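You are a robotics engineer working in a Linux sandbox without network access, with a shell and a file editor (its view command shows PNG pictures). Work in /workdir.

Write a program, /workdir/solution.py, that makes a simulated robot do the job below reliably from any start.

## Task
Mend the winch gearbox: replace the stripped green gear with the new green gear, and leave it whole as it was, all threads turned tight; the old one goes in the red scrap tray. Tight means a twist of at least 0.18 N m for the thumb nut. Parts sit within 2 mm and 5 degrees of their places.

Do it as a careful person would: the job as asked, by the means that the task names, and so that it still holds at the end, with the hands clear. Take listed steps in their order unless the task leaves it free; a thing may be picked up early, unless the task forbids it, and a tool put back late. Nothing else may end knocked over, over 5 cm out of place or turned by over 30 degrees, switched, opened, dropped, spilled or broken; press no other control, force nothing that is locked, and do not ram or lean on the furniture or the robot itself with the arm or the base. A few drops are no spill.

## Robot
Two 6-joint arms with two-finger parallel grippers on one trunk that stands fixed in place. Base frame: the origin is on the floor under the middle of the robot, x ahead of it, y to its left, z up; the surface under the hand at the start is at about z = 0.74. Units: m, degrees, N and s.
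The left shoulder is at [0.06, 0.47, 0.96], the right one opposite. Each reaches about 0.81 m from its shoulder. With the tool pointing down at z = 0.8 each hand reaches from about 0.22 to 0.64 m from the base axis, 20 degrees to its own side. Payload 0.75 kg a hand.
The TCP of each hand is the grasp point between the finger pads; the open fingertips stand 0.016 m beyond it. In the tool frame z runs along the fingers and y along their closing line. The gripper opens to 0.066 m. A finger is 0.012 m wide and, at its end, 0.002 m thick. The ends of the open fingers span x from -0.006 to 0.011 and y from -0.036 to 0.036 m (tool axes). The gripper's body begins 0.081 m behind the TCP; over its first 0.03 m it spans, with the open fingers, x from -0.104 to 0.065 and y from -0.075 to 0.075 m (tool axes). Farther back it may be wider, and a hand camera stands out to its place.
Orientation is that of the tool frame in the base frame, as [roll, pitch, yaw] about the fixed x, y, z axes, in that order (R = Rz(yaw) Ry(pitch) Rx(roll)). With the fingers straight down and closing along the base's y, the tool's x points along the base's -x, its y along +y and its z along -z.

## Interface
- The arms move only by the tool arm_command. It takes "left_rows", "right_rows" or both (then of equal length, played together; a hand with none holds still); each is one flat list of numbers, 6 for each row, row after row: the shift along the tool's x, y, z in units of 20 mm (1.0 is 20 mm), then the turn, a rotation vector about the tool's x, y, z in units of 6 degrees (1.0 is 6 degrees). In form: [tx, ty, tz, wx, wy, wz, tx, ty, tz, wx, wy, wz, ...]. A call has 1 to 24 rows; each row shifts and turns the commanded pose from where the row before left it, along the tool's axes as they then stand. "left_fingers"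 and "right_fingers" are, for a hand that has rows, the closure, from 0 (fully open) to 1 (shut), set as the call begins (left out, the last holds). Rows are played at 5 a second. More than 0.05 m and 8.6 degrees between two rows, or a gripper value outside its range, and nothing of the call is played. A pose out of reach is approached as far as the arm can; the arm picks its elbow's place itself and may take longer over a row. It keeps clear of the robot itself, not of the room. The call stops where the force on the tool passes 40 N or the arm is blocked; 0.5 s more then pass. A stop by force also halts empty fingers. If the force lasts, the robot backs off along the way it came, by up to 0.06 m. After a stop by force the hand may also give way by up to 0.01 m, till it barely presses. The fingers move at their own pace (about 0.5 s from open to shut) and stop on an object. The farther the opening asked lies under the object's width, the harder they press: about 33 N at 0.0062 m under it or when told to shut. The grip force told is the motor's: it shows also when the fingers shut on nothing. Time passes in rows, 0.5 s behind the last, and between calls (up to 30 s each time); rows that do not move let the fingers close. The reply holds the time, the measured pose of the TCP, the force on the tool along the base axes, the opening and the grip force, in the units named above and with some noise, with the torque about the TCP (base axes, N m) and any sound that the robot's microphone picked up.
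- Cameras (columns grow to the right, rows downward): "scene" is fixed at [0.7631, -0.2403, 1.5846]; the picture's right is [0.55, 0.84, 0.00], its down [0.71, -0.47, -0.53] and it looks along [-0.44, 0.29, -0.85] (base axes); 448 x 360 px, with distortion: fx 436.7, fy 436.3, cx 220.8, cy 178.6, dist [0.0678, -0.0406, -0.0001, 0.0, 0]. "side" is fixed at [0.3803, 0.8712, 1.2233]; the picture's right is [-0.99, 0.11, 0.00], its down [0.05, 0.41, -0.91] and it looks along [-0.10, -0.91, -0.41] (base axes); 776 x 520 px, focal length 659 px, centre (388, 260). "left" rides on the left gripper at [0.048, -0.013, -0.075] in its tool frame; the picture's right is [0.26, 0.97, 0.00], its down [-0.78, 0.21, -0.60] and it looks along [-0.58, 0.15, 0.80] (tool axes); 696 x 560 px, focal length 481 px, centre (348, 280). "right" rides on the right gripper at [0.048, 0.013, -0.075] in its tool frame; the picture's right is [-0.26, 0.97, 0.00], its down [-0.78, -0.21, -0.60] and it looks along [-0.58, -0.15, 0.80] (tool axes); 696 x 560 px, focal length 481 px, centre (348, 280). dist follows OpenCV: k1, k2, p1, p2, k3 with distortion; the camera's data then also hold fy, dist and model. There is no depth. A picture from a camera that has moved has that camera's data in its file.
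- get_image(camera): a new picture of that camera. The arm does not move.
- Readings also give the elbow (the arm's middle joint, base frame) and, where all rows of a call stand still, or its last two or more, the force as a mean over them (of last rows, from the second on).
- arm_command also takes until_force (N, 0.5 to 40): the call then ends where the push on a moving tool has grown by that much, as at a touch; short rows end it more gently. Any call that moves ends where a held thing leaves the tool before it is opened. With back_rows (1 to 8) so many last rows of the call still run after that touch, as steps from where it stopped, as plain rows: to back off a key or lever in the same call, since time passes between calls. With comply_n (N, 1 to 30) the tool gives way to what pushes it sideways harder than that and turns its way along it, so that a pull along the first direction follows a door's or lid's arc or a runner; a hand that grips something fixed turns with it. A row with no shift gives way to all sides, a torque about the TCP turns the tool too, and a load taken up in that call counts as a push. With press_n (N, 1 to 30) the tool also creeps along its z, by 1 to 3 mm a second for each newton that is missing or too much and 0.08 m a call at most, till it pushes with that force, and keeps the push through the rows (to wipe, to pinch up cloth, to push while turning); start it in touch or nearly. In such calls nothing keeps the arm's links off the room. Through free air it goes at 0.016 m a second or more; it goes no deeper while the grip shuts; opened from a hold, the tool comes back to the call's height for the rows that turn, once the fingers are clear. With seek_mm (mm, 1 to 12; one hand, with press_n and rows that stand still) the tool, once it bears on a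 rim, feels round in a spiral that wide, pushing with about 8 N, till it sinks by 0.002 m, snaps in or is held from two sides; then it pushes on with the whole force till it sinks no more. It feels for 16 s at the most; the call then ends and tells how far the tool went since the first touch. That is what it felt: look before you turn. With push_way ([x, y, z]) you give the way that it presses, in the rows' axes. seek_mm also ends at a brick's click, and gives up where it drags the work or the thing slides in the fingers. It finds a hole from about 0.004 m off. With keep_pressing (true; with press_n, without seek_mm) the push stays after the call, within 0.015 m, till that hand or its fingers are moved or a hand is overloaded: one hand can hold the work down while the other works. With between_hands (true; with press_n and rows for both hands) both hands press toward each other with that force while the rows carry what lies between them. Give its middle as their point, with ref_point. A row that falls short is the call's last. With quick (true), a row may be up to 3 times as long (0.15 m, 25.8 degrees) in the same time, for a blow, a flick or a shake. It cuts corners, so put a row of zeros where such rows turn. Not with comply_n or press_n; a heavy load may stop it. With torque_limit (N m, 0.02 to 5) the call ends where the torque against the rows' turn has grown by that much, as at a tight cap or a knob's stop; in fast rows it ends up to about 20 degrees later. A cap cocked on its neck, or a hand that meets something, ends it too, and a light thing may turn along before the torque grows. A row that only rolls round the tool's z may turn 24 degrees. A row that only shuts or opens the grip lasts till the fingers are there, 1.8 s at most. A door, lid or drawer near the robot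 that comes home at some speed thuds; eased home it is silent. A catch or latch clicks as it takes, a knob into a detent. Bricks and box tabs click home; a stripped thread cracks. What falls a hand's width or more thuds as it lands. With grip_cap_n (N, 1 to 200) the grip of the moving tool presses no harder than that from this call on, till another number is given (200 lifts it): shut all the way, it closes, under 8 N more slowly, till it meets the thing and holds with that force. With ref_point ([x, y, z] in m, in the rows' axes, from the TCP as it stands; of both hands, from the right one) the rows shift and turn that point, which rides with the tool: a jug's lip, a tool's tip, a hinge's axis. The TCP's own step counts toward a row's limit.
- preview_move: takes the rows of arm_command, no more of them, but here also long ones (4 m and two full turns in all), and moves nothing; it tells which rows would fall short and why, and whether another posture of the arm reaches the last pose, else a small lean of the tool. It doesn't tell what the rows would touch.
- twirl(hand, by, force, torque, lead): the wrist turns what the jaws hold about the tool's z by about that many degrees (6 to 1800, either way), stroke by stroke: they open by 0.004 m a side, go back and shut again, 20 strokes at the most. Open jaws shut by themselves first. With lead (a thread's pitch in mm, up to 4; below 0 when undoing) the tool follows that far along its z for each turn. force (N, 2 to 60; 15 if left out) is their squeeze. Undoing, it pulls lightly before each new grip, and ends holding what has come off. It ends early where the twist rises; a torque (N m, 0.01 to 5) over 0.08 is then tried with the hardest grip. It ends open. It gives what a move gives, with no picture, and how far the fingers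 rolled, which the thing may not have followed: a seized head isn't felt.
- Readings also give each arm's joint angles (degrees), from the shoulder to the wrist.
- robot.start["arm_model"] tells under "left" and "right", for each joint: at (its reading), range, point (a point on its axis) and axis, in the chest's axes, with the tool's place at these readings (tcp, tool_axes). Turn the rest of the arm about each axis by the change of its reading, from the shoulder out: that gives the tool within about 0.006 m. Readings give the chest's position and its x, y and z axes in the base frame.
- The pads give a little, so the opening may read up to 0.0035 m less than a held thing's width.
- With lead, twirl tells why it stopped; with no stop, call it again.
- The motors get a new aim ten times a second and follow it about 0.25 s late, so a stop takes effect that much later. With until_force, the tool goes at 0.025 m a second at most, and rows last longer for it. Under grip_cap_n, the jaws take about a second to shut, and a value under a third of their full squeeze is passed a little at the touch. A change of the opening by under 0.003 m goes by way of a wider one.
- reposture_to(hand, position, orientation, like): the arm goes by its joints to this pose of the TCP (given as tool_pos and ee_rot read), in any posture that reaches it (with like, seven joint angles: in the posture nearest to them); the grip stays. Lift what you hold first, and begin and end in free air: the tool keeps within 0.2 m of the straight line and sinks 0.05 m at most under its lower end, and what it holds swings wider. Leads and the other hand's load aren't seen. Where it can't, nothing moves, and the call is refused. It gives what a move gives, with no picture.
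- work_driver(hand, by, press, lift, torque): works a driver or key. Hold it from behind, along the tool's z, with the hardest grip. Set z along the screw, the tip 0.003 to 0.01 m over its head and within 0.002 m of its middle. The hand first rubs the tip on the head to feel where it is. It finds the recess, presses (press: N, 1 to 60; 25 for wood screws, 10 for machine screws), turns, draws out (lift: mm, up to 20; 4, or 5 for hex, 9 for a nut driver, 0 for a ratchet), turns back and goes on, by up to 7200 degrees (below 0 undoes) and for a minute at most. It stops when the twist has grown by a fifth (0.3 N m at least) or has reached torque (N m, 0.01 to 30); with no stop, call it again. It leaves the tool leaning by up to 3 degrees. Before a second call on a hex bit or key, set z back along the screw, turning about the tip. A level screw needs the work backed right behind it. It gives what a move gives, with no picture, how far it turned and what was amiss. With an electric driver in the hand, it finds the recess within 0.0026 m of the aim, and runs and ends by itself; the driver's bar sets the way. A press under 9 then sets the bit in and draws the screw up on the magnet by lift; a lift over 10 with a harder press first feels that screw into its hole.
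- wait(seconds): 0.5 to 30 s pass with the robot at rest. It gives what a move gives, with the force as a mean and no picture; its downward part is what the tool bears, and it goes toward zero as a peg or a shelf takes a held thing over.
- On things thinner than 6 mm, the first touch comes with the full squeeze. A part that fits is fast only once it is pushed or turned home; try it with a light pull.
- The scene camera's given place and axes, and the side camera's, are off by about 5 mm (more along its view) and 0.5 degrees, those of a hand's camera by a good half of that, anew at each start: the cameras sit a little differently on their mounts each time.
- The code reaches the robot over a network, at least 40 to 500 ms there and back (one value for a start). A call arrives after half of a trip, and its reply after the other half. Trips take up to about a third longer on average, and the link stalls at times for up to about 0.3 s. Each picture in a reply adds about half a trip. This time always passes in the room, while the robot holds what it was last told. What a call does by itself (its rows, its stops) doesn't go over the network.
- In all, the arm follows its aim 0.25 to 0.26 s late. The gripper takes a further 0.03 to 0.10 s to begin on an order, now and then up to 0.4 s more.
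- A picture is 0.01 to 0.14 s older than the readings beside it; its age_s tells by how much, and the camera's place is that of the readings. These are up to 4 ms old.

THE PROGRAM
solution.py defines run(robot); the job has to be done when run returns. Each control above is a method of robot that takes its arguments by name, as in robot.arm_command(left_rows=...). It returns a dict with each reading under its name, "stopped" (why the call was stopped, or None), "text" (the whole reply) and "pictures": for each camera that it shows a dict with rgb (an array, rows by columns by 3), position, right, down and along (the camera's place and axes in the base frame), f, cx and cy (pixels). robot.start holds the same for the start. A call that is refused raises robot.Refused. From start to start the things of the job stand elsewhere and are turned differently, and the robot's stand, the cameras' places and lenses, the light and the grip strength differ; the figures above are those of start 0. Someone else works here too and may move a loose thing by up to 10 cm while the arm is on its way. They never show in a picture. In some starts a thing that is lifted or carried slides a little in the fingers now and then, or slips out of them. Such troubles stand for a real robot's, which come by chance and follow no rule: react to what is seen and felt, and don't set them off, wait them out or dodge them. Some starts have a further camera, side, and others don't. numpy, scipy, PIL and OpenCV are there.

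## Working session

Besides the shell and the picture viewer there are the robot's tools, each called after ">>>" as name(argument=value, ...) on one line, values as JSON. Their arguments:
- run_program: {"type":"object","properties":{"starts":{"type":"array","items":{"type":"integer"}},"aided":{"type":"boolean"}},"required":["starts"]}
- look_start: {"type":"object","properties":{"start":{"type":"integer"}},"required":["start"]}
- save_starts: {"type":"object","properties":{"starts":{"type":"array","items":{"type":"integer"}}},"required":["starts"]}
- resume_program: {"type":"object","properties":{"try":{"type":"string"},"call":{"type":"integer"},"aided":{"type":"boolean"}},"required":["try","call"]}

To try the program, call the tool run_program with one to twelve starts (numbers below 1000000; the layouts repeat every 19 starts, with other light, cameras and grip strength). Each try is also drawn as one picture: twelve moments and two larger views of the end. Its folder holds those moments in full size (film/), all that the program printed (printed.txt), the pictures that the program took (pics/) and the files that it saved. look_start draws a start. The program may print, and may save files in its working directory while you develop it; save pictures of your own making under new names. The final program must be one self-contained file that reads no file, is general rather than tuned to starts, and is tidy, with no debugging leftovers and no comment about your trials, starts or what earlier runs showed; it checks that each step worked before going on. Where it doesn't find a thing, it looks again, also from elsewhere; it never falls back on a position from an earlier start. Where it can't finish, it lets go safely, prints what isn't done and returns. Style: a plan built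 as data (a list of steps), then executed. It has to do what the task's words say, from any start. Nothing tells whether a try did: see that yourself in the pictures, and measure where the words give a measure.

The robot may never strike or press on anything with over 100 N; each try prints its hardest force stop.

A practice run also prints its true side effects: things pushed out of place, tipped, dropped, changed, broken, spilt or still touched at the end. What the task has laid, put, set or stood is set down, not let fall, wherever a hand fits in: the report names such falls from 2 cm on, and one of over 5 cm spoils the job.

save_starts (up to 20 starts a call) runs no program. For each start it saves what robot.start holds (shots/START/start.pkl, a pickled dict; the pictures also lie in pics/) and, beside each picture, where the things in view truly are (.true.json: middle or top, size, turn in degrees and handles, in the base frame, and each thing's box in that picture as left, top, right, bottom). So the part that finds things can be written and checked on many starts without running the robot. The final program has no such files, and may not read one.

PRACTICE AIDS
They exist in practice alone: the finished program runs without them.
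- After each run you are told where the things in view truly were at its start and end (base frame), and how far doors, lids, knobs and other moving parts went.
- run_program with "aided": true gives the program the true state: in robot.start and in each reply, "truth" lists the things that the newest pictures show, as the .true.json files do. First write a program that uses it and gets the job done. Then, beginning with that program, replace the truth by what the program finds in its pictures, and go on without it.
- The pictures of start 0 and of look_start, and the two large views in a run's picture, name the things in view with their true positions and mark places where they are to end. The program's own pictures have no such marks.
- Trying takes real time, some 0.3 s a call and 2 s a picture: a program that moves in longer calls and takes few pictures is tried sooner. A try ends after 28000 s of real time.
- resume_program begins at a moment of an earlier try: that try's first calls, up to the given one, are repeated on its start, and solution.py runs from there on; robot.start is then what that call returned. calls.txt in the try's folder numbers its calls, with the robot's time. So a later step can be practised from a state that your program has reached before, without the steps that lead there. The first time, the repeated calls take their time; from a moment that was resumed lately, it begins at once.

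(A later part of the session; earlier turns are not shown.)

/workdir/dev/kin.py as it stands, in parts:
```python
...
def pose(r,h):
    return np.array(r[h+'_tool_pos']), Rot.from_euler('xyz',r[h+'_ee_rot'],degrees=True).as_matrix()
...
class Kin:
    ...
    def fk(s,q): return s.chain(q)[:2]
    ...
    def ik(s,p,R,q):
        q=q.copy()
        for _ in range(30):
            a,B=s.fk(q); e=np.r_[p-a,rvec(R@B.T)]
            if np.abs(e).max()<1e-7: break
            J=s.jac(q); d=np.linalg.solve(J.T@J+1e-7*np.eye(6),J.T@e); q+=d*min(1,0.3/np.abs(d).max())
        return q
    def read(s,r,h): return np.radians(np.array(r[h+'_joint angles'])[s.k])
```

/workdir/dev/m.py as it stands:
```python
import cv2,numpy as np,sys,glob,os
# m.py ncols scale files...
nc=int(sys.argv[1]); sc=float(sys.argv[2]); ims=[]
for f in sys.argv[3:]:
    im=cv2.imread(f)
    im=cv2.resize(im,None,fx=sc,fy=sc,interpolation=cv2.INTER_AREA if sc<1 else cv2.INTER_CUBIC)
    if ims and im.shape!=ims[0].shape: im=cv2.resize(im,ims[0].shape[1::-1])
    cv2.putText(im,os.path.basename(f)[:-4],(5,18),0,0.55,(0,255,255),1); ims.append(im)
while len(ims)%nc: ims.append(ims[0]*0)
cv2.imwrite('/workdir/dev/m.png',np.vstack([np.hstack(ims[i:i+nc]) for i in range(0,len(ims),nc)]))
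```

>>> run_program(starts=[3,13,17], aided=true)

```text
start 3: the program ran to its end; ended at 158 s after 182 calls; force stops 0; side effects: none; picture: runs/004_start3/film.png
truly, at the start (base frame, m): gearbox case middle [0.413, 0.001, 0.786], turned -71.0 degrees; orange gear middle [0.407, 0.018, 0.795], turned -71.0 degrees; green gear middle [0.494, 0.272, 0.77], turned 3.0 degrees; blue drum gear middle [0.43, -0.051, 0.804], turned -71.0 degrees; bridge bar middle [0.413, 0.001, 0.822], turned -71.0 degrees; thumb nut middle [0.38, 0.096, 0.832], turned -71.0 degrees; thumb nut middle [0.445, -0.094, 0.832], turned -71.0 degrees; stripped green gear middle [0.421, -0.016, 0.8], turned -71.0 degrees; winch scrap top [0.482, -0.299, 0.744], turned -89.0 degrees; peg board middle [0.426, 0.247, 0.752], turned -69.0 degrees; red scrap tray middle [0.482, -0.299, 0.755], turned -89.0 degrees; nine-hole beam middle [0.61, -0.26, 0.745], turned -28.0 degrees; twenty-four-tooth gear middle [0.63, 0.12, 0.747], turned -50.0 degrees; forty-tooth gear middle [0.63, 0.179, 0.747], turned -126.0 degrees; model wheel middle [0.644, -0.1, 0.755], turned -58.0 degrees; thirty-six-tooth gear middle [0.63, 0.061, 0.747], turned -78.0 degrees
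truly, at the end (base frame, m): gearbox case middle [0.413, 0.001, 0.786], turned -71.0 degrees; orange gear middle [0.407, 0.018, 0.795], turned -71.0 degrees; green gear middle [0.494, 0.272, 0.77], turned 3.0 degrees; blue drum gear middle [0.43, -0.051, 0.804], turned -71.0 degrees; bridge bar middle [0.413, 0.001, 0.822], turned -71.0 degrees; thumb nut middle [0.38, 0.096, 0.832], turned -71.0 degrees; thumb nut middle [0.445, -0.094, 0.832], turned -71.0 degrees; stripped green gear middle [0.421, -0.016, 0.8], turned -71.0 degrees; winch scrap top [0.482, -0.299, 0.744], turned -89.0 degrees; peg board middle [0.426, 0.247, 0.752], turned -69.0 degrees; thirty-six-tooth gear middle [0.63, 0.061, 0.747], turned -78.0 degrees; twenty-four-tooth gear middle [0.63, 0.12, 0.747], turned -50.0 degrees; forty-tooth gear middle [0.63, 0.179, 0.747], turned -126.0 degrees; gears tray middle [0.66, 0.12, 0.76], turned -90.0 degrees; red scrap tray middle [0.482, -0.299, 0.755], turned -89.0 degrees; model wheel middle [0.644, -0.1, 0.755], turned -58.0 degrees
truly, parts that move: main mouse second button slides from 0 (shut) to 1 (open) mm: -0 at the start, -0 to -0 on the way, -0 at the end

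start 13: the program ran to its end; ended at 155 s after 182 calls; force stops 0; side effects: none; picture: runs/004_start13/film.png
truly, at the start (base frame, m): gearbox case middle [0.368, 0.026, 0.786], turned -131.0 degrees; orange gear middle [0.379, 0.04, 0.795], turned -131.0 degrees; green gear middle [0.342, 0.312, 0.765], turned 92.0 degrees; blue drum gear middle [0.332, -0.015, 0.804], turned -131.0 degrees; bridge bar middle [0.368, 0.026, 0.822], turned -131.0 degrees; thumb nut middle [0.433, 0.102, 0.832], turned -131.0 degrees; thumb nut middle [0.302, -0.049, 0.832], turned -131.0 degrees; stripped green gear middle [0.357, 0.011, 0.8], turned -131.0 degrees; winch scrap top [0.359, -0.26, 0.744], turned -106.0 degrees; peg board middle [0.374, 0.255, 0.752], turned -96.0 degrees; twenty-four-tooth gear middle [0.53, 0.17, 0.747], turned -50.0 degrees; thirty-six-tooth gear middle [0.53, 0.111, 0.747], turned -78.0 degrees; forty-tooth gear middle [0.53, 0.229, 0.747], turned -126.0 degrees; gears tray middle [0.56, 0.17, 0.76], turned -90.0 degrees; forty-tooth gear middle [0.59, 0.17, 0.747], turned -95.0 degrees; red scrap tray middle [0.359, -0.26, 0.755], turned -106.0 degrees
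truly, at the end (base frame, m): gearbox case middle [0.368, 0.026, 0.786], turned -131.0 degrees; orange gear middle [0.379, 0.04, 0.795], turned -131.0 degrees; green gear middle [0.342, 0.312, 0.765], turned 92.0 degrees; blue drum gear middle [0.332, -0.015, 0.804], turned -131.0 degrees; bridge bar middle [0.368, 0.026, 0.822], turned -131.0 degrees; thumb nut middle [0.433, 0.102, 0.832], turned -131.0 degrees; thumb nut middle [0.302, -0.049, 0.832], turned -131.0 degrees; stripped green gear middle [0.357, 0.011, 0.8], turned -131.0 degrees; winch scrap top [0.359, -0.26, 0.744], turned -106.0 degrees; peg board middle [0.374, 0.255, 0.752], turned -96.0 degrees; thirty-six-tooth gear middle [0.53, 0.111, 0.747], turned -78.0 degrees; twenty-four-tooth gear middle [0.53, 0.17, 0.747], turned -50.0 degrees; red scrap tray middle [0.359, -0.26, 0.755], turned -106.0 degrees; gears tray middle [0.56, 0.17, 0.76], turned -90.0 degrees; forty-tooth gear middle [0.53, 0.229, 0.747], turned -126.0 degrees; model wheel middle [0.544, -0.05, 0.755], turned -58.0 degrees

start 17: the program ran to its end; ended at 170 s after 182 calls; force stops 0; side effects: none; picture: runs/004_start17/film.png
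truly, at the start (base frame, m): gearbox case middle [0.368, -0.016, 0.786], turned -124.0 degrees; orange gear middle [0.379, -0.001, 0.795], turned -124.0 degrees; green gear middle [0.503, 0.242, 0.77], turned 89.0 degrees; blue drum gear middle [0.338, -0.061, 0.804], turned -124.0 degrees; bridge bar middle [0.368, -0.016, 0.822], turned -124.0 degrees; thumb nut middle [0.425, 0.067, 0.832], turned -124.0 degrees; thumb nut middle [0.312, -0.098, 0.832], turned -124.0 degrees; stripped green gear middle [0.36, -0.032, 0.8], turned -124.0 degrees; winch scrap top [0.408, -0.305, 0.744], turned -59.0 degrees; red scrap tray middle [0.408, -0.305, 0.755], turned -59.0 degrees; nine-hole beam middle [0.56, -0.26, 0.745], turned -28.0 degrees; peg board middle [0.435, 0.26, 0.752], turned -84.0 degrees; model wheel middle [0.594, -0.1, 0.755], turned -58.0 degrees; thirty-six-tooth gear middle [0.59, -0.34, 0.743], turned -90.0 degrees; wheels tray middle [0.62, -0.1, 0.76], turned -90.0 degrees; model wheel middle [0.646, -0.16, 0.755], turned -62.0 degrees
truly, at the end (base frame, m): gearbox case middle [0.368, -0.016, 0.786], turned -124.0 degrees; orange gear middle [0.379, -0.001, 0.795], turned -124.0 degrees; green gear middle [0.503, 0.242, 0.77], turned 89.0 degrees; blue drum gear middle [0.338, -0.061, 0.804], turned -124.0 degrees; bridge bar middle [0.368, -0.016, 0.822], turned -124.0 degrees; thumb nut middle [0.425, 0.067, 0.832], turned -124.0 degrees; thumb nut middle [0.312, -0.098, 0.832], turned -124.0 degrees; stripped green gear middle [0.36, -0.032, 0.8], turned -124.0 degrees; winch scrap top [0.408, -0.305, 0.744], turned -59.0 degrees; peg board middle [0.435, 0.26, 0.752], turned -84.0 degrees; red scrap tray middle [0.408, -0.305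, 0.755], turned -59.0 degrees; thirty-six-tooth gear middle [0.58, 0.061, 0.747], turned -78.0 degrees; twenty-four-tooth gear middle [0.58, 0.12, 0.747], turned -50.0 degrees; forty-tooth gear middle [0.58, 0.179, 0.747], turned -126.0 degrees; gears tray middle [0.61, 0.12, 0.76], turned -90.0 degrees; model wheel middle [0.594, -0.1, 0.755], turned -58.0 degrees
truly, parts that move: main mouse second button slides from 0 (shut) to 1 (open) mm: -0 at the start, -0 to -0 on the way, -0 at the end
```

```bash
ls /workdir/runs; stat -c '%w %y %n' /workdir/runs/*/printed.txt /workdir/runs/*/log.pkl
```

```text
002_start12
003_start12
004_start13
004_start17
004_start3
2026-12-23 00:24:23.151051415 +0000 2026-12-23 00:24:26.913292117 +0000 /workdir/runs/002_start12/printed.txt
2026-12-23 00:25:03.113293644 +0000 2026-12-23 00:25:15.629294172 +0000 /workdir/runs/003_start12/printed.txt
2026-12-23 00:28:46.541051616 +0000 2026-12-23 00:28:46.541051616 +0000 /workdir/runs/004_start13/printed.txt
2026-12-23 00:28:45.695554501 +0000 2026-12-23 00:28:45.695554501 +0000 /workdir/runs/004_start17/printed.txt
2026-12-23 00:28:43.926663426 +0000 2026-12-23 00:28:43.926663426 +0000 /workdir/runs/004_start3/printed.txt
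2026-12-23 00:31:39.785310375 +0000 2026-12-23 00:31:39.829310377 +0000 /workdir/runs/004_start13/log.pkl
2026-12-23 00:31:44.669310581 +0000 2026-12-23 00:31:44.705310583 +0000 /workdir/runs/004_start17/log.pkl
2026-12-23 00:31:37.981310299 +0000 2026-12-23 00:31:38.109310305 +0000 /workdir/runs/004_start3/log.pkl
```

```bash
cd /workdir/dev; cat > a1.py <<'E'
from kin import *
import pickle,sys
np.set_printoptions(precision=2,suppress=True,linewidth=200)
L=pickle.load(open('../runs/004_start3/log.pkl','rb')); st=L[0][1]
K={h:Kin(st,h) for h in('left','right')}
n=0
for e in L[1:]:
    if e[0]!='go' or e[1]!='right': continue
    _,h,p,R,r,tag=e; k=K[h]; q=k.read(r,h); a,B=k.fk(q); pm,Rm=pose(r,h)
    qm=k.ik(pm,Rm,q); qc=k.ik(p,R,q)
    n+=1
    if n<8 or tag: print(tag,'fk-read',(a-pm)*1e3,'qc',np.degrees(qc),'qc-qm',np.degrees(qc-qm),'perr',(pm-p)*1e3,'F',r[h+'_force'])
E
python3 a1.py
```

```text
 fk-read [ 0.2  -0.27 -0.19] qc [53.98 40.91 48.95 11.14 78.46 59.48] qc-qm [ 0.15  0.13 -0.15  0.22 -0.5   0.36] perr [ 0.54 -3.02 -0.06] F [-9.5, -14.1, -3.0]
 fk-read [-0.11  0.02 -0.11] qc [50.57 26.22 87.22  7.49 48.98 35.52] qc-qm [-0.1  -1.25  0.49  0.13 -0.37 -0.2 ] perr [-0.66  0.34 -8.99] F [8.5, 10.3, -2.5]
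 fk-read [-0.49 -0.01 -0.58] qc [49.66 35.39 57.77 -1.09 86.1  17.35] qc-qm [-0.2   0.44 -0.5  -0.18  0.26 -0.03] perr [-2.5   0.87  1.37] F [-10.8, -10.6, -4.0]
 fk-read [-0.18  0.24 -0.14] qc [54.07 43.12 48.91  2.15 80.73 28.8 ] qc-qm [-0.11  0.24 -0.1   0.35 -0.49  0.06] perr [-1.01 -1.65  1.62] F [-9.7, -13.4, -1.4]
 fk-read [-0.16  0.05 -0.59] qc [48.36 35.06 53.77 -2.29 81.9  15.93] qc-qm [ 0.08 -1.55  0.82 -0.19 -0.12 -0.13] perr [  1.89   1.96 -10.35] F [12.6, 14.0, 0.8]
 fk-read [ 0.24 -0.28 -0.4 ] qc [ 42.11  31.2   75.1    8.28  73.08 -26.36] qc-qm [-0.1  -1.05  0.59 -0.12 -0.41  0.  ] perr [-0.59  1.19 -6.1 ] F [10.0, 9.0, -0.4]
 fk-read [ 0.1  -0.03 -0.2 ] qc [58.9  42.14 51.63 -2.47 82.35 30.96] qc-qm [-0.29  0.21 -0.06  0.18 -0.17  0.04] perr [-2.25  0.59  1.68] F [-8.3, -13.6, -3.2]
step fk-read [-0.14  0.16 -0.39] qc [52.44 35.5  64.06  0.04 80.46 52.38] qc-qm [-0.15  0.43 -0.51 -0.04  0.31 -0.14] perr [-1.7  0.2  1.2] F [-9.0, -12.0, -1.4]
step fk-read [-0.2   0.2   0.02] qc [52.17 35.93 63.31  0.04 80.78 52.12] qc-qm [-0.2   0.44 -0.51 -0.04  0.3  -0.19] perr [-2.1  0.5  1.3] F [-8.0, -11.3, -2.0]
step fk-read [0.06 0.12 0.43] qc [51.91 36.36 62.54  0.04 81.11 51.86] qc-qm [-0.19  0.4  -0.43 -0.04  0.25 -0.18] perr [-1.9  0.6  1.4] F [-9.2, -10.6, -1.5]
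step fk-read [-0.32  0.09  0.3 ] qc [51.66 36.8  61.76  0.04 81.45 51.6 ] qc-qm [-0.21  0.46 -0.63 -0.05  0.38 -0.21] perr [-2.3  0.5  1. ] F [-9.4, -11.7, -2.1]
step fk-read [-0.36 -0.04 -0.51] qc [51.4  37.25 60.96  0.04 81.8  51.35] qc-qm [-0.18  0.4  -0.41 -0.05  0.23 -0.17] perr [-1.8  0.6  1.5] F [-9.6, -11.7, -1.7]
step fk-read [-0.31  0.2  -0.12] qc [51.66 36.8  61.76  0.04 81.45 51.6 ] qc-qm [ 0.1  -0.13  0.35 -0.06 -0.14  0.11] perr [1.1 0.3 0.6] F [4.1, 4.8, 3.3]
step fk-read [-0.21 -0.11 -0.46] qc [51.91 36.36 62.54  0.04 81.11 51.86] qc-qm [ 0.22 -0.49  0.24 -0.03 -0.03  0.12] perr [ 1.8 -0.7 -3.2] F [7.6, 8.5, 1.4]
step fk-read [-0.51 -0.08 -0.06] qc [52.17 35.93 63.31  0.04 80.78 52.12] qc-qm [ 0.22 -0.89  0.25 -0.09 -0.06  0.24] perr [ 1.5 -0.9 -6.8] F [9.3, 10.4, -0.2]
step fk-read [-0.26  0.27 -0.17] qc [52.44 35.5  64.06  0.04 80.46 52.38] qc-qm [ 0.18 -1.26  0.12 -0.06  0.08  0.2 ] perr [  1.   -1.  -10.8] F [11.6, 13.4, -0.1]
step fk-read [-0.32  0.04 -0.12] qc [52.7  35.08 64.79  0.04 80.14 52.65] qc-qm [ 0.14 -1.24  0.24 -0.07 -0.07  0.05] perr [ 0.7 -0.7 -9.9] F [12.4, 14.8, 0.7]
step fk-read [-0.39 -0.45 -0.11] qc [52.97 34.66 65.52  0.04 79.83 52.91] qc-qm [ 0.25 -1.23  0.21 -0.01 -0.12  0.16] perr [  1.5  -1.7 -10. ] F [10.8, 14.1, -0.2]
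step fk-read [-0.21 -0.12 -0.5 ] qc [53.23 34.26 66.23  0.04 79.53 53.18] qc-qm [ 0.23 -1.23  0.01 -0.02  0.08  0.14] perr [  1.2  -1.7 -11. ] F [9.6, 12.5, -0.4]
step fk-read [-0.54  0.43 -0.56] qc [53.5  33.86 66.92  0.04 79.24 53.45] qc-qm [ 0.27 -1.28  0.12 -0.02  0.02  0.18] perr [  1.6  -1.7 -10.8] F [11.0, 13.1, -0.6]
step fk-read [ 0.02  0.08 -0.28] qc [53.23 34.26 66.23  0.04 79.53 53.18] qc-qm [-0.08 -0.83 -0.55 -0.01  0.38 -0.18] perr [ -1.7  -1.  -10.2] F [-1.3, -1.3, -5.1]
step fk-read [-0.27 -0.09 -0.61] qc [52.97 34.66 65.52  0.04 79.83 52.91] qc-qm [-0.25 -0.41 -0.61  0.04  0.3  -0.26] perr [-2.9 -0.3 -6.8] F [-2.9, -3.7, -3.9]
step fk-read [-0.05  0.35 -0.03] qc [52.7  35.08 64.79  0.04 80.14 52.65] qc-qm [-0.18  0.04 -0.8  -0.04  0.49 -0.27] perr [-2.5 -0.4 -3.8] F [-6.8, -7.0, -2.7]
step fk-read [-0.31 -0.18 -0.19] qc [52.9  35.63 63.83  0.04 80.56 52.85] qc-qm [ 0.01  0.54 -0.76 -0.04  0.44  0.02] perr [-0.9 -1.1  1. ] F [-7.2, -11.2, -1.6]
step fk-read [-0.21  0.3  -0.04] qc [53.1  36.19 62.84  0.04 80.98 53.05] qc-qm [ 0.23  0.52 -0.7  -0.04  0.4   0.24] perr [ 0.8 -2.2  1.1] F [-8.1, -11.1, -2.0]
step fk-read [-0.26  0.19  0.08] qc [53.3  36.76 61.83  0.04 81.42 53.24] qc-qm [ 0.23  0.46 -0.68 -0.04  0.44  0.13] perr [ 0.9 -2.   0.7] F [-9.4, -11.4, -2.3]
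step fk-read [-0.46  0.08  0.31] qc [53.49 37.34 60.81  0.04 81.87 53.44] qc-qm [ 0.23  0.39 -0.45 -0.04  0.29  0.14] perr [ 1.2 -1.7  1.2] F [-8.9, -12.5, -2.4]
step fk-read [ 0.06 -0.46  0.07] qc [53.68 37.94 59.75  0.04 82.33 53.63] qc-qm [ 0.26  0.47 -0.65  0.02  0.31  0.16] perr [ 1.2 -2.5  1. ] F [-8.7, -13.1, -1.8]
step fk-read [ 0.21 -0.32 -0.05] qc [53.49 37.34 60.81  0.04 81.87 53.44] qc-qm [ 0.06 -0.06  0.23  0.02 -0.03  0.06] perr [1.  0.3 0.6] F [3.8, 5.5, 2.5]
step fk-read [ 0.21 -0.52 -0.32] qc [53.3  36.76 61.83  0.04 81.42 53.24] qc-qm [-0.15 -0.59  0.22  0.02  0.02 -0.15] perr [-0.7  1.2 -4.3] F [6.6, 8.6, 1.5]
step fk-read [-0.43 -0.13 -0.55] qc [53.1  36.19 62.84  0.04 80.98 53.05] qc-qm [-0.16 -1.2   0.34 -0.   -0.14 -0.15] perr [-1.1  0.9 -9.2] F [9.8, 13.6, 0.1]
step fk-read [-0.23  0.23  0.28] qc [52.9  35.63 63.83  0.04 80.56 52.85] qc-qm [-0.14 -1.52  0.56 -0.02 -0.18 -0.13] perr [ -0.7   1.3 -10.9] F [11.3, 14.4, -0.1]
step fk-read [-0.14  0.08 -0.03] qc [52.7  35.08 64.79  0.04 80.14 52.65] qc-qm [-0.16 -1.37  0.29 -0.01 -0.06 -0.15] perr [ -1.2   0.9 -10.9] F [10.9, 14.1, -0.6]
step fk-read [ 0.33 -0.34 -0.3 ] qc [52.5  34.53 65.74  0.04 79.74 52.44] qc-qm [-0.16 -1.36  0.4   0.07 -0.11 -0.27] perr [ -0.8   1.  -10.2] F [11.6, 15.3, -0.2]
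step fk-read [-0.3   0.08 -0.11] qc [52.29 34.   66.67  0.04 79.34 52.24] qc-qm [-0.16 -1.39  0.27 -0.01 -0.03 -0.15] perr [ -1.1   0.9 -11. ] F [10.8, 13.5, -0.5]
step fk-read [-0.09 -0.03 -0.35] qc [52.09 33.47 67.59  0.04 78.96 52.03] qc-qm [-0.19 -1.37  0.33 -0.   -0.1  -0.18] perr [ -1.3   1.1 -10.5] F [11.0, 13.6, -0.3]
step fk-read [-0.12 -0.03 -0.03] qc [52.29 34.   66.67  0.04 79.34 52.24] qc-qm [ 0.01 -0.7  -0.42  0.03  0.26  0.  ] perr [-0.8 -1.3 -8.4] F [-2.4, -2.2, -4.6]
step fk-read [0.11 0.27 0.23] qc [52.5  34.53 65.74  0.04 79.74 52.44] qc-qm [ 0.22 -0.13 -0.87  0.01  0.5   0.22] perr [ 0.2 -3.  -5.6] F [-4.3, -5.5, -3.3]
step fk-read [ 0.26 -0.53  0.27] qc [52.7  35.08 64.79  0.04 80.14 52.65] qc-qm [ 0.26  0.29 -0.61  0.    0.32  0.26] perr [ 1.  -2.5 -0.5] F [-7.1, -10.6, -2.2]
step fk-read [ 0.08 -0.28 -0.55] qc [52.7  34.96 64.42  0.04 80.64 52.65] qc-qm [ 0.19  0.21 -0.56 -0.    0.35  0.09] perr [ 0.7 -1.9 -1. ] F [-5.6, -9.8, -2.8]
step fk-read [ 0.13 -0.24 -0.4 ] qc [52.7  34.85 64.03  0.04 81.13 52.65] qc-qm [ 0.17  0.01 -0.52  0.04  0.29  0.07] perr [ 0.6 -2.  -2.6] F [-6.1, -7.7, -2.6]
step fk-read [-0.   -0.24 -0.36] qc [52.7  34.74 63.64  0.04 81.64 52.65] qc-qm [ 0.19  0.01 -0.91  0.02  0.54  0.09] perr [ 0.2 -2.7 -4.6] F [-5.9, -6.4, -2.8]
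step fk-read [ 0.42 -0.07 -0.03] qc [52.7  34.64 63.23  0.04 82.14 52.65] qc-qm [ 0.17 -0.17 -0.43  0.02  0.25  0.06] perr [ 0.6 -1.8 -3.8] F [-5.4, -7.5, -3.0]
step fk-read [ 0.19 -0.31 -0.16] qc [52.7  34.55 62.82  0.04 82.65 52.65] qc-qm [ 0.17 -0.26 -0.44  0.02  0.34  0.07] perr [ 0.8 -1.6 -4.6] F [-5.0, -6.5, -3.8]
step fk-read [ 0.21 -0.15 -0.26] qc [52.7  34.64 63.23  0.04 82.14 52.65] qc-qm [ 0.19 -0.11 -0.1  -0.02  0.07  0.1 ] perr [ 1.2 -1.2 -1.5] F [1.8, 2.7, 1.5]
step fk-read [ 0.36 -0.04 -0.3 ] qc [52.7  34.74 63.64  0.04 81.64 52.65] qc-qm [0.17 0.02 0.07 0.02 0.06 0.07] perr [ 1.6 -0.6  0.5] F [4.1, 6.4, 3.1]
step fk-read [ 0.38 -0.31 -0.37] qc [52.7  34.85 64.03  0.04 81.13 52.65] qc-qm [ 0.18  0.06  0.18 -0.04 -0.02  0.08] perr [ 1.6 -0.3  1.5] F [3.7, 3.6, 2.5]
step fk-read [ 0.2  -0.39 -0.54] qc [52.7  34.96 64.42  0.04 80.64 52.65] qc-qm [ 0.18  0.17  0.2  -0.02 -0.02  0.09] perr [ 1.8 -0.2  2.6] F [2.3, 3.5, 3.7]
step fk-read [ 0.34 -0.43 -0.62] qc [52.7  35.08 64.79  0.04 80.14 52.65] qc-qm [ 0.17  0.31  0.07 -0.02 -0.01  0.07] perr [ 1.4 -0.5  3.1] F [2.5, 3.6, 3.6]
step fk-read [ 0.46 -0.42 -0.25] qc [52.7  35.2  65.16  0.04 79.65 52.65] qc-qm [ 0.15  0.38  0.24 -0.   -0.12  0.05] perr [ 1.6 -0.1  4.7] F [0.8, 0.7, 4.8]
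step fk-read [ 0.33 -0.26  0.12] qc [52.7  35.33 65.52  0.04 79.17 52.65] qc-qm [ 0.16  0.44  0.28  0.01 -0.08  0.06] perr [2.  0.1 5.4] F [-0.3, 0.9, 3.6]
step fk-read [ 0.52 -0.4   0.46] qc [52.7  35.46 65.87  0.04 78.68 52.64] qc-qm [ 0.14  0.33  0.24 -0.   -0.07  0.05] perr [1.7 0.1 4.2] F [-0.3, -1.2, 2.7]
step fk-read [-0.24  0.09 -0.24] qc [52.7  35.33 65.52  0.04 79.17 52.65] qc-qm [ 0.12  0.12 -0.02  0.06  0.32  0.01] perr [1.7 0.1 1. ] F [-3.6, -4.7, -0.4]
step fk-read [-0.4   0.1  -0.45] qc [52.7  35.2  65.16  0.04 79.65 52.65] qc-qm [ 0.13 -0.01 -0.32  0.06  0.26  0.02] perr [ 0.8 -1.3 -1.8] F [-6.4, -8.9, -1.4]
step fk-read [-0.15  0.18 -0.2 ] qc [52.7  35.08 64.79  0.04 80.14 52.65] qc-qm [ 0.12 -0.05 -0.59  0.04  0.42  0.02] perr [ 0.3 -1.7 -3.5] F [-5.8, -7.9, -2.8]
```

```bash
cd /workdir; python3 dev/m.py 4 0.7 $(ls runs/004_start3/pics/*right.png | sed -n 2,7p)  $(ls runs/004_start13/pics/*left.png | sed -n 2,7p)
```

```text
(no output)
```

View /workdir/dev/m.png

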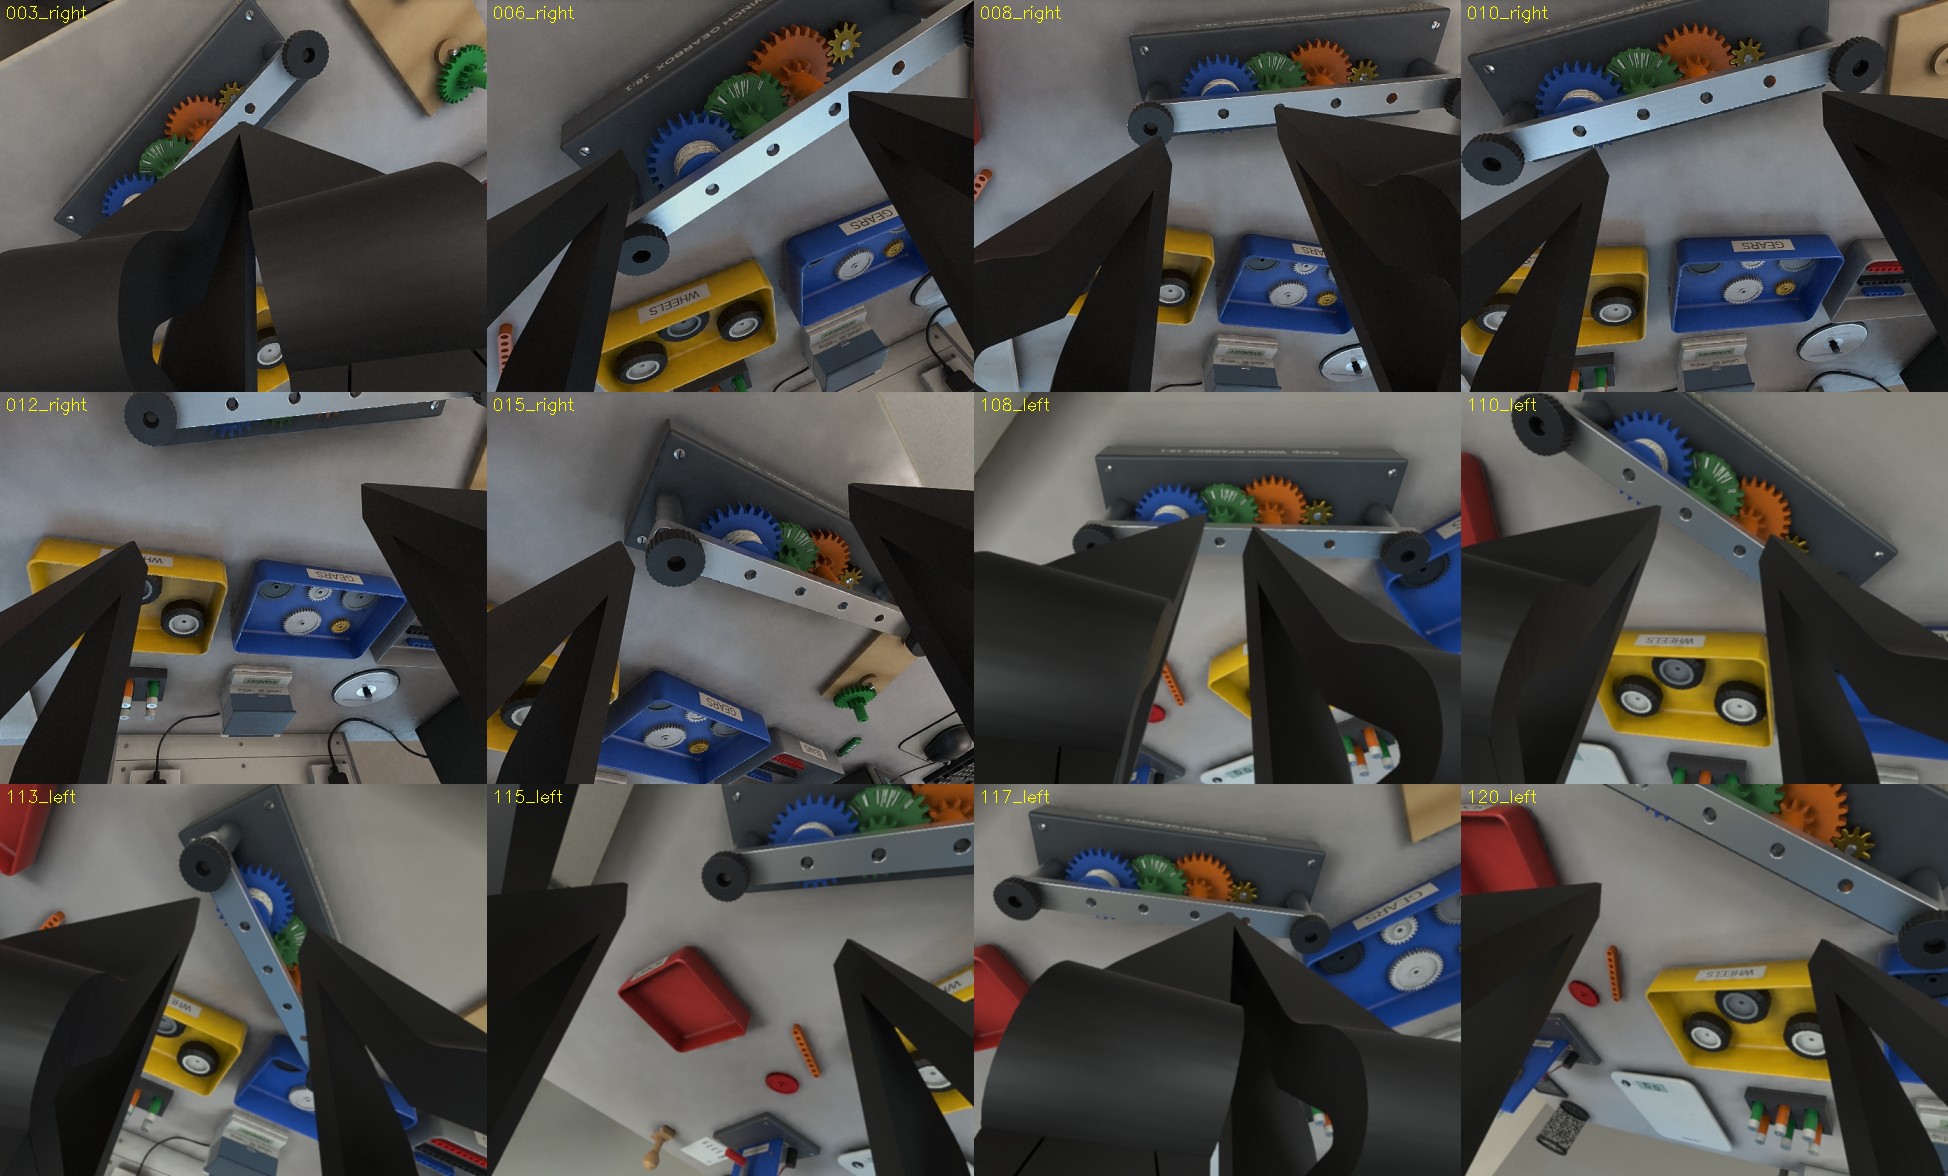

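```bash
cd /workdir; cat > dev/crop.py <<'E'
import cv2,numpy as np,sys
# crop.py ncols  file x0 y0 w h scale ...
a=sys.argv[2:]; nc=int(sys.argv[1]); ims=[]
for i in range(0,len(a),6):
    im=cv2.imread(a[i]); x,y,w,h=map(int,a[i+1:i+5]); s=float(a[i+5])
    im=im[y:y+h,x:x+w]; im=(255*(im/255.)**0.75).astype(np.uint8)
    ims.append(cv2.resize(im,None,fx=s,fy=s,interpolation=cv2.INTER_CUBIC))
H=max(i.shape[0] for i in ims);W=max(i.shape[1] for i in ims)
ims=[cv2.copyMakeBorder(i,0,H-i.shape[0],0,W-i.shape[1],0) for i in ims]
while len(ims)%nc: ims.append(ims[0]*0)
cv2.imwrite('/workdir/dev/m.png',np.vstack([np.hstack(ims[i:i+nc]) for i in range(0,len(ims),nc)]))
E
python3 dev/crop.py 1 runs/003_start12/pics/015_right.png 90 0 606 300 2.5 runs/003_start12/pics/017_right.png 40 0 606 300 2.5
```

```text
(no output)
```

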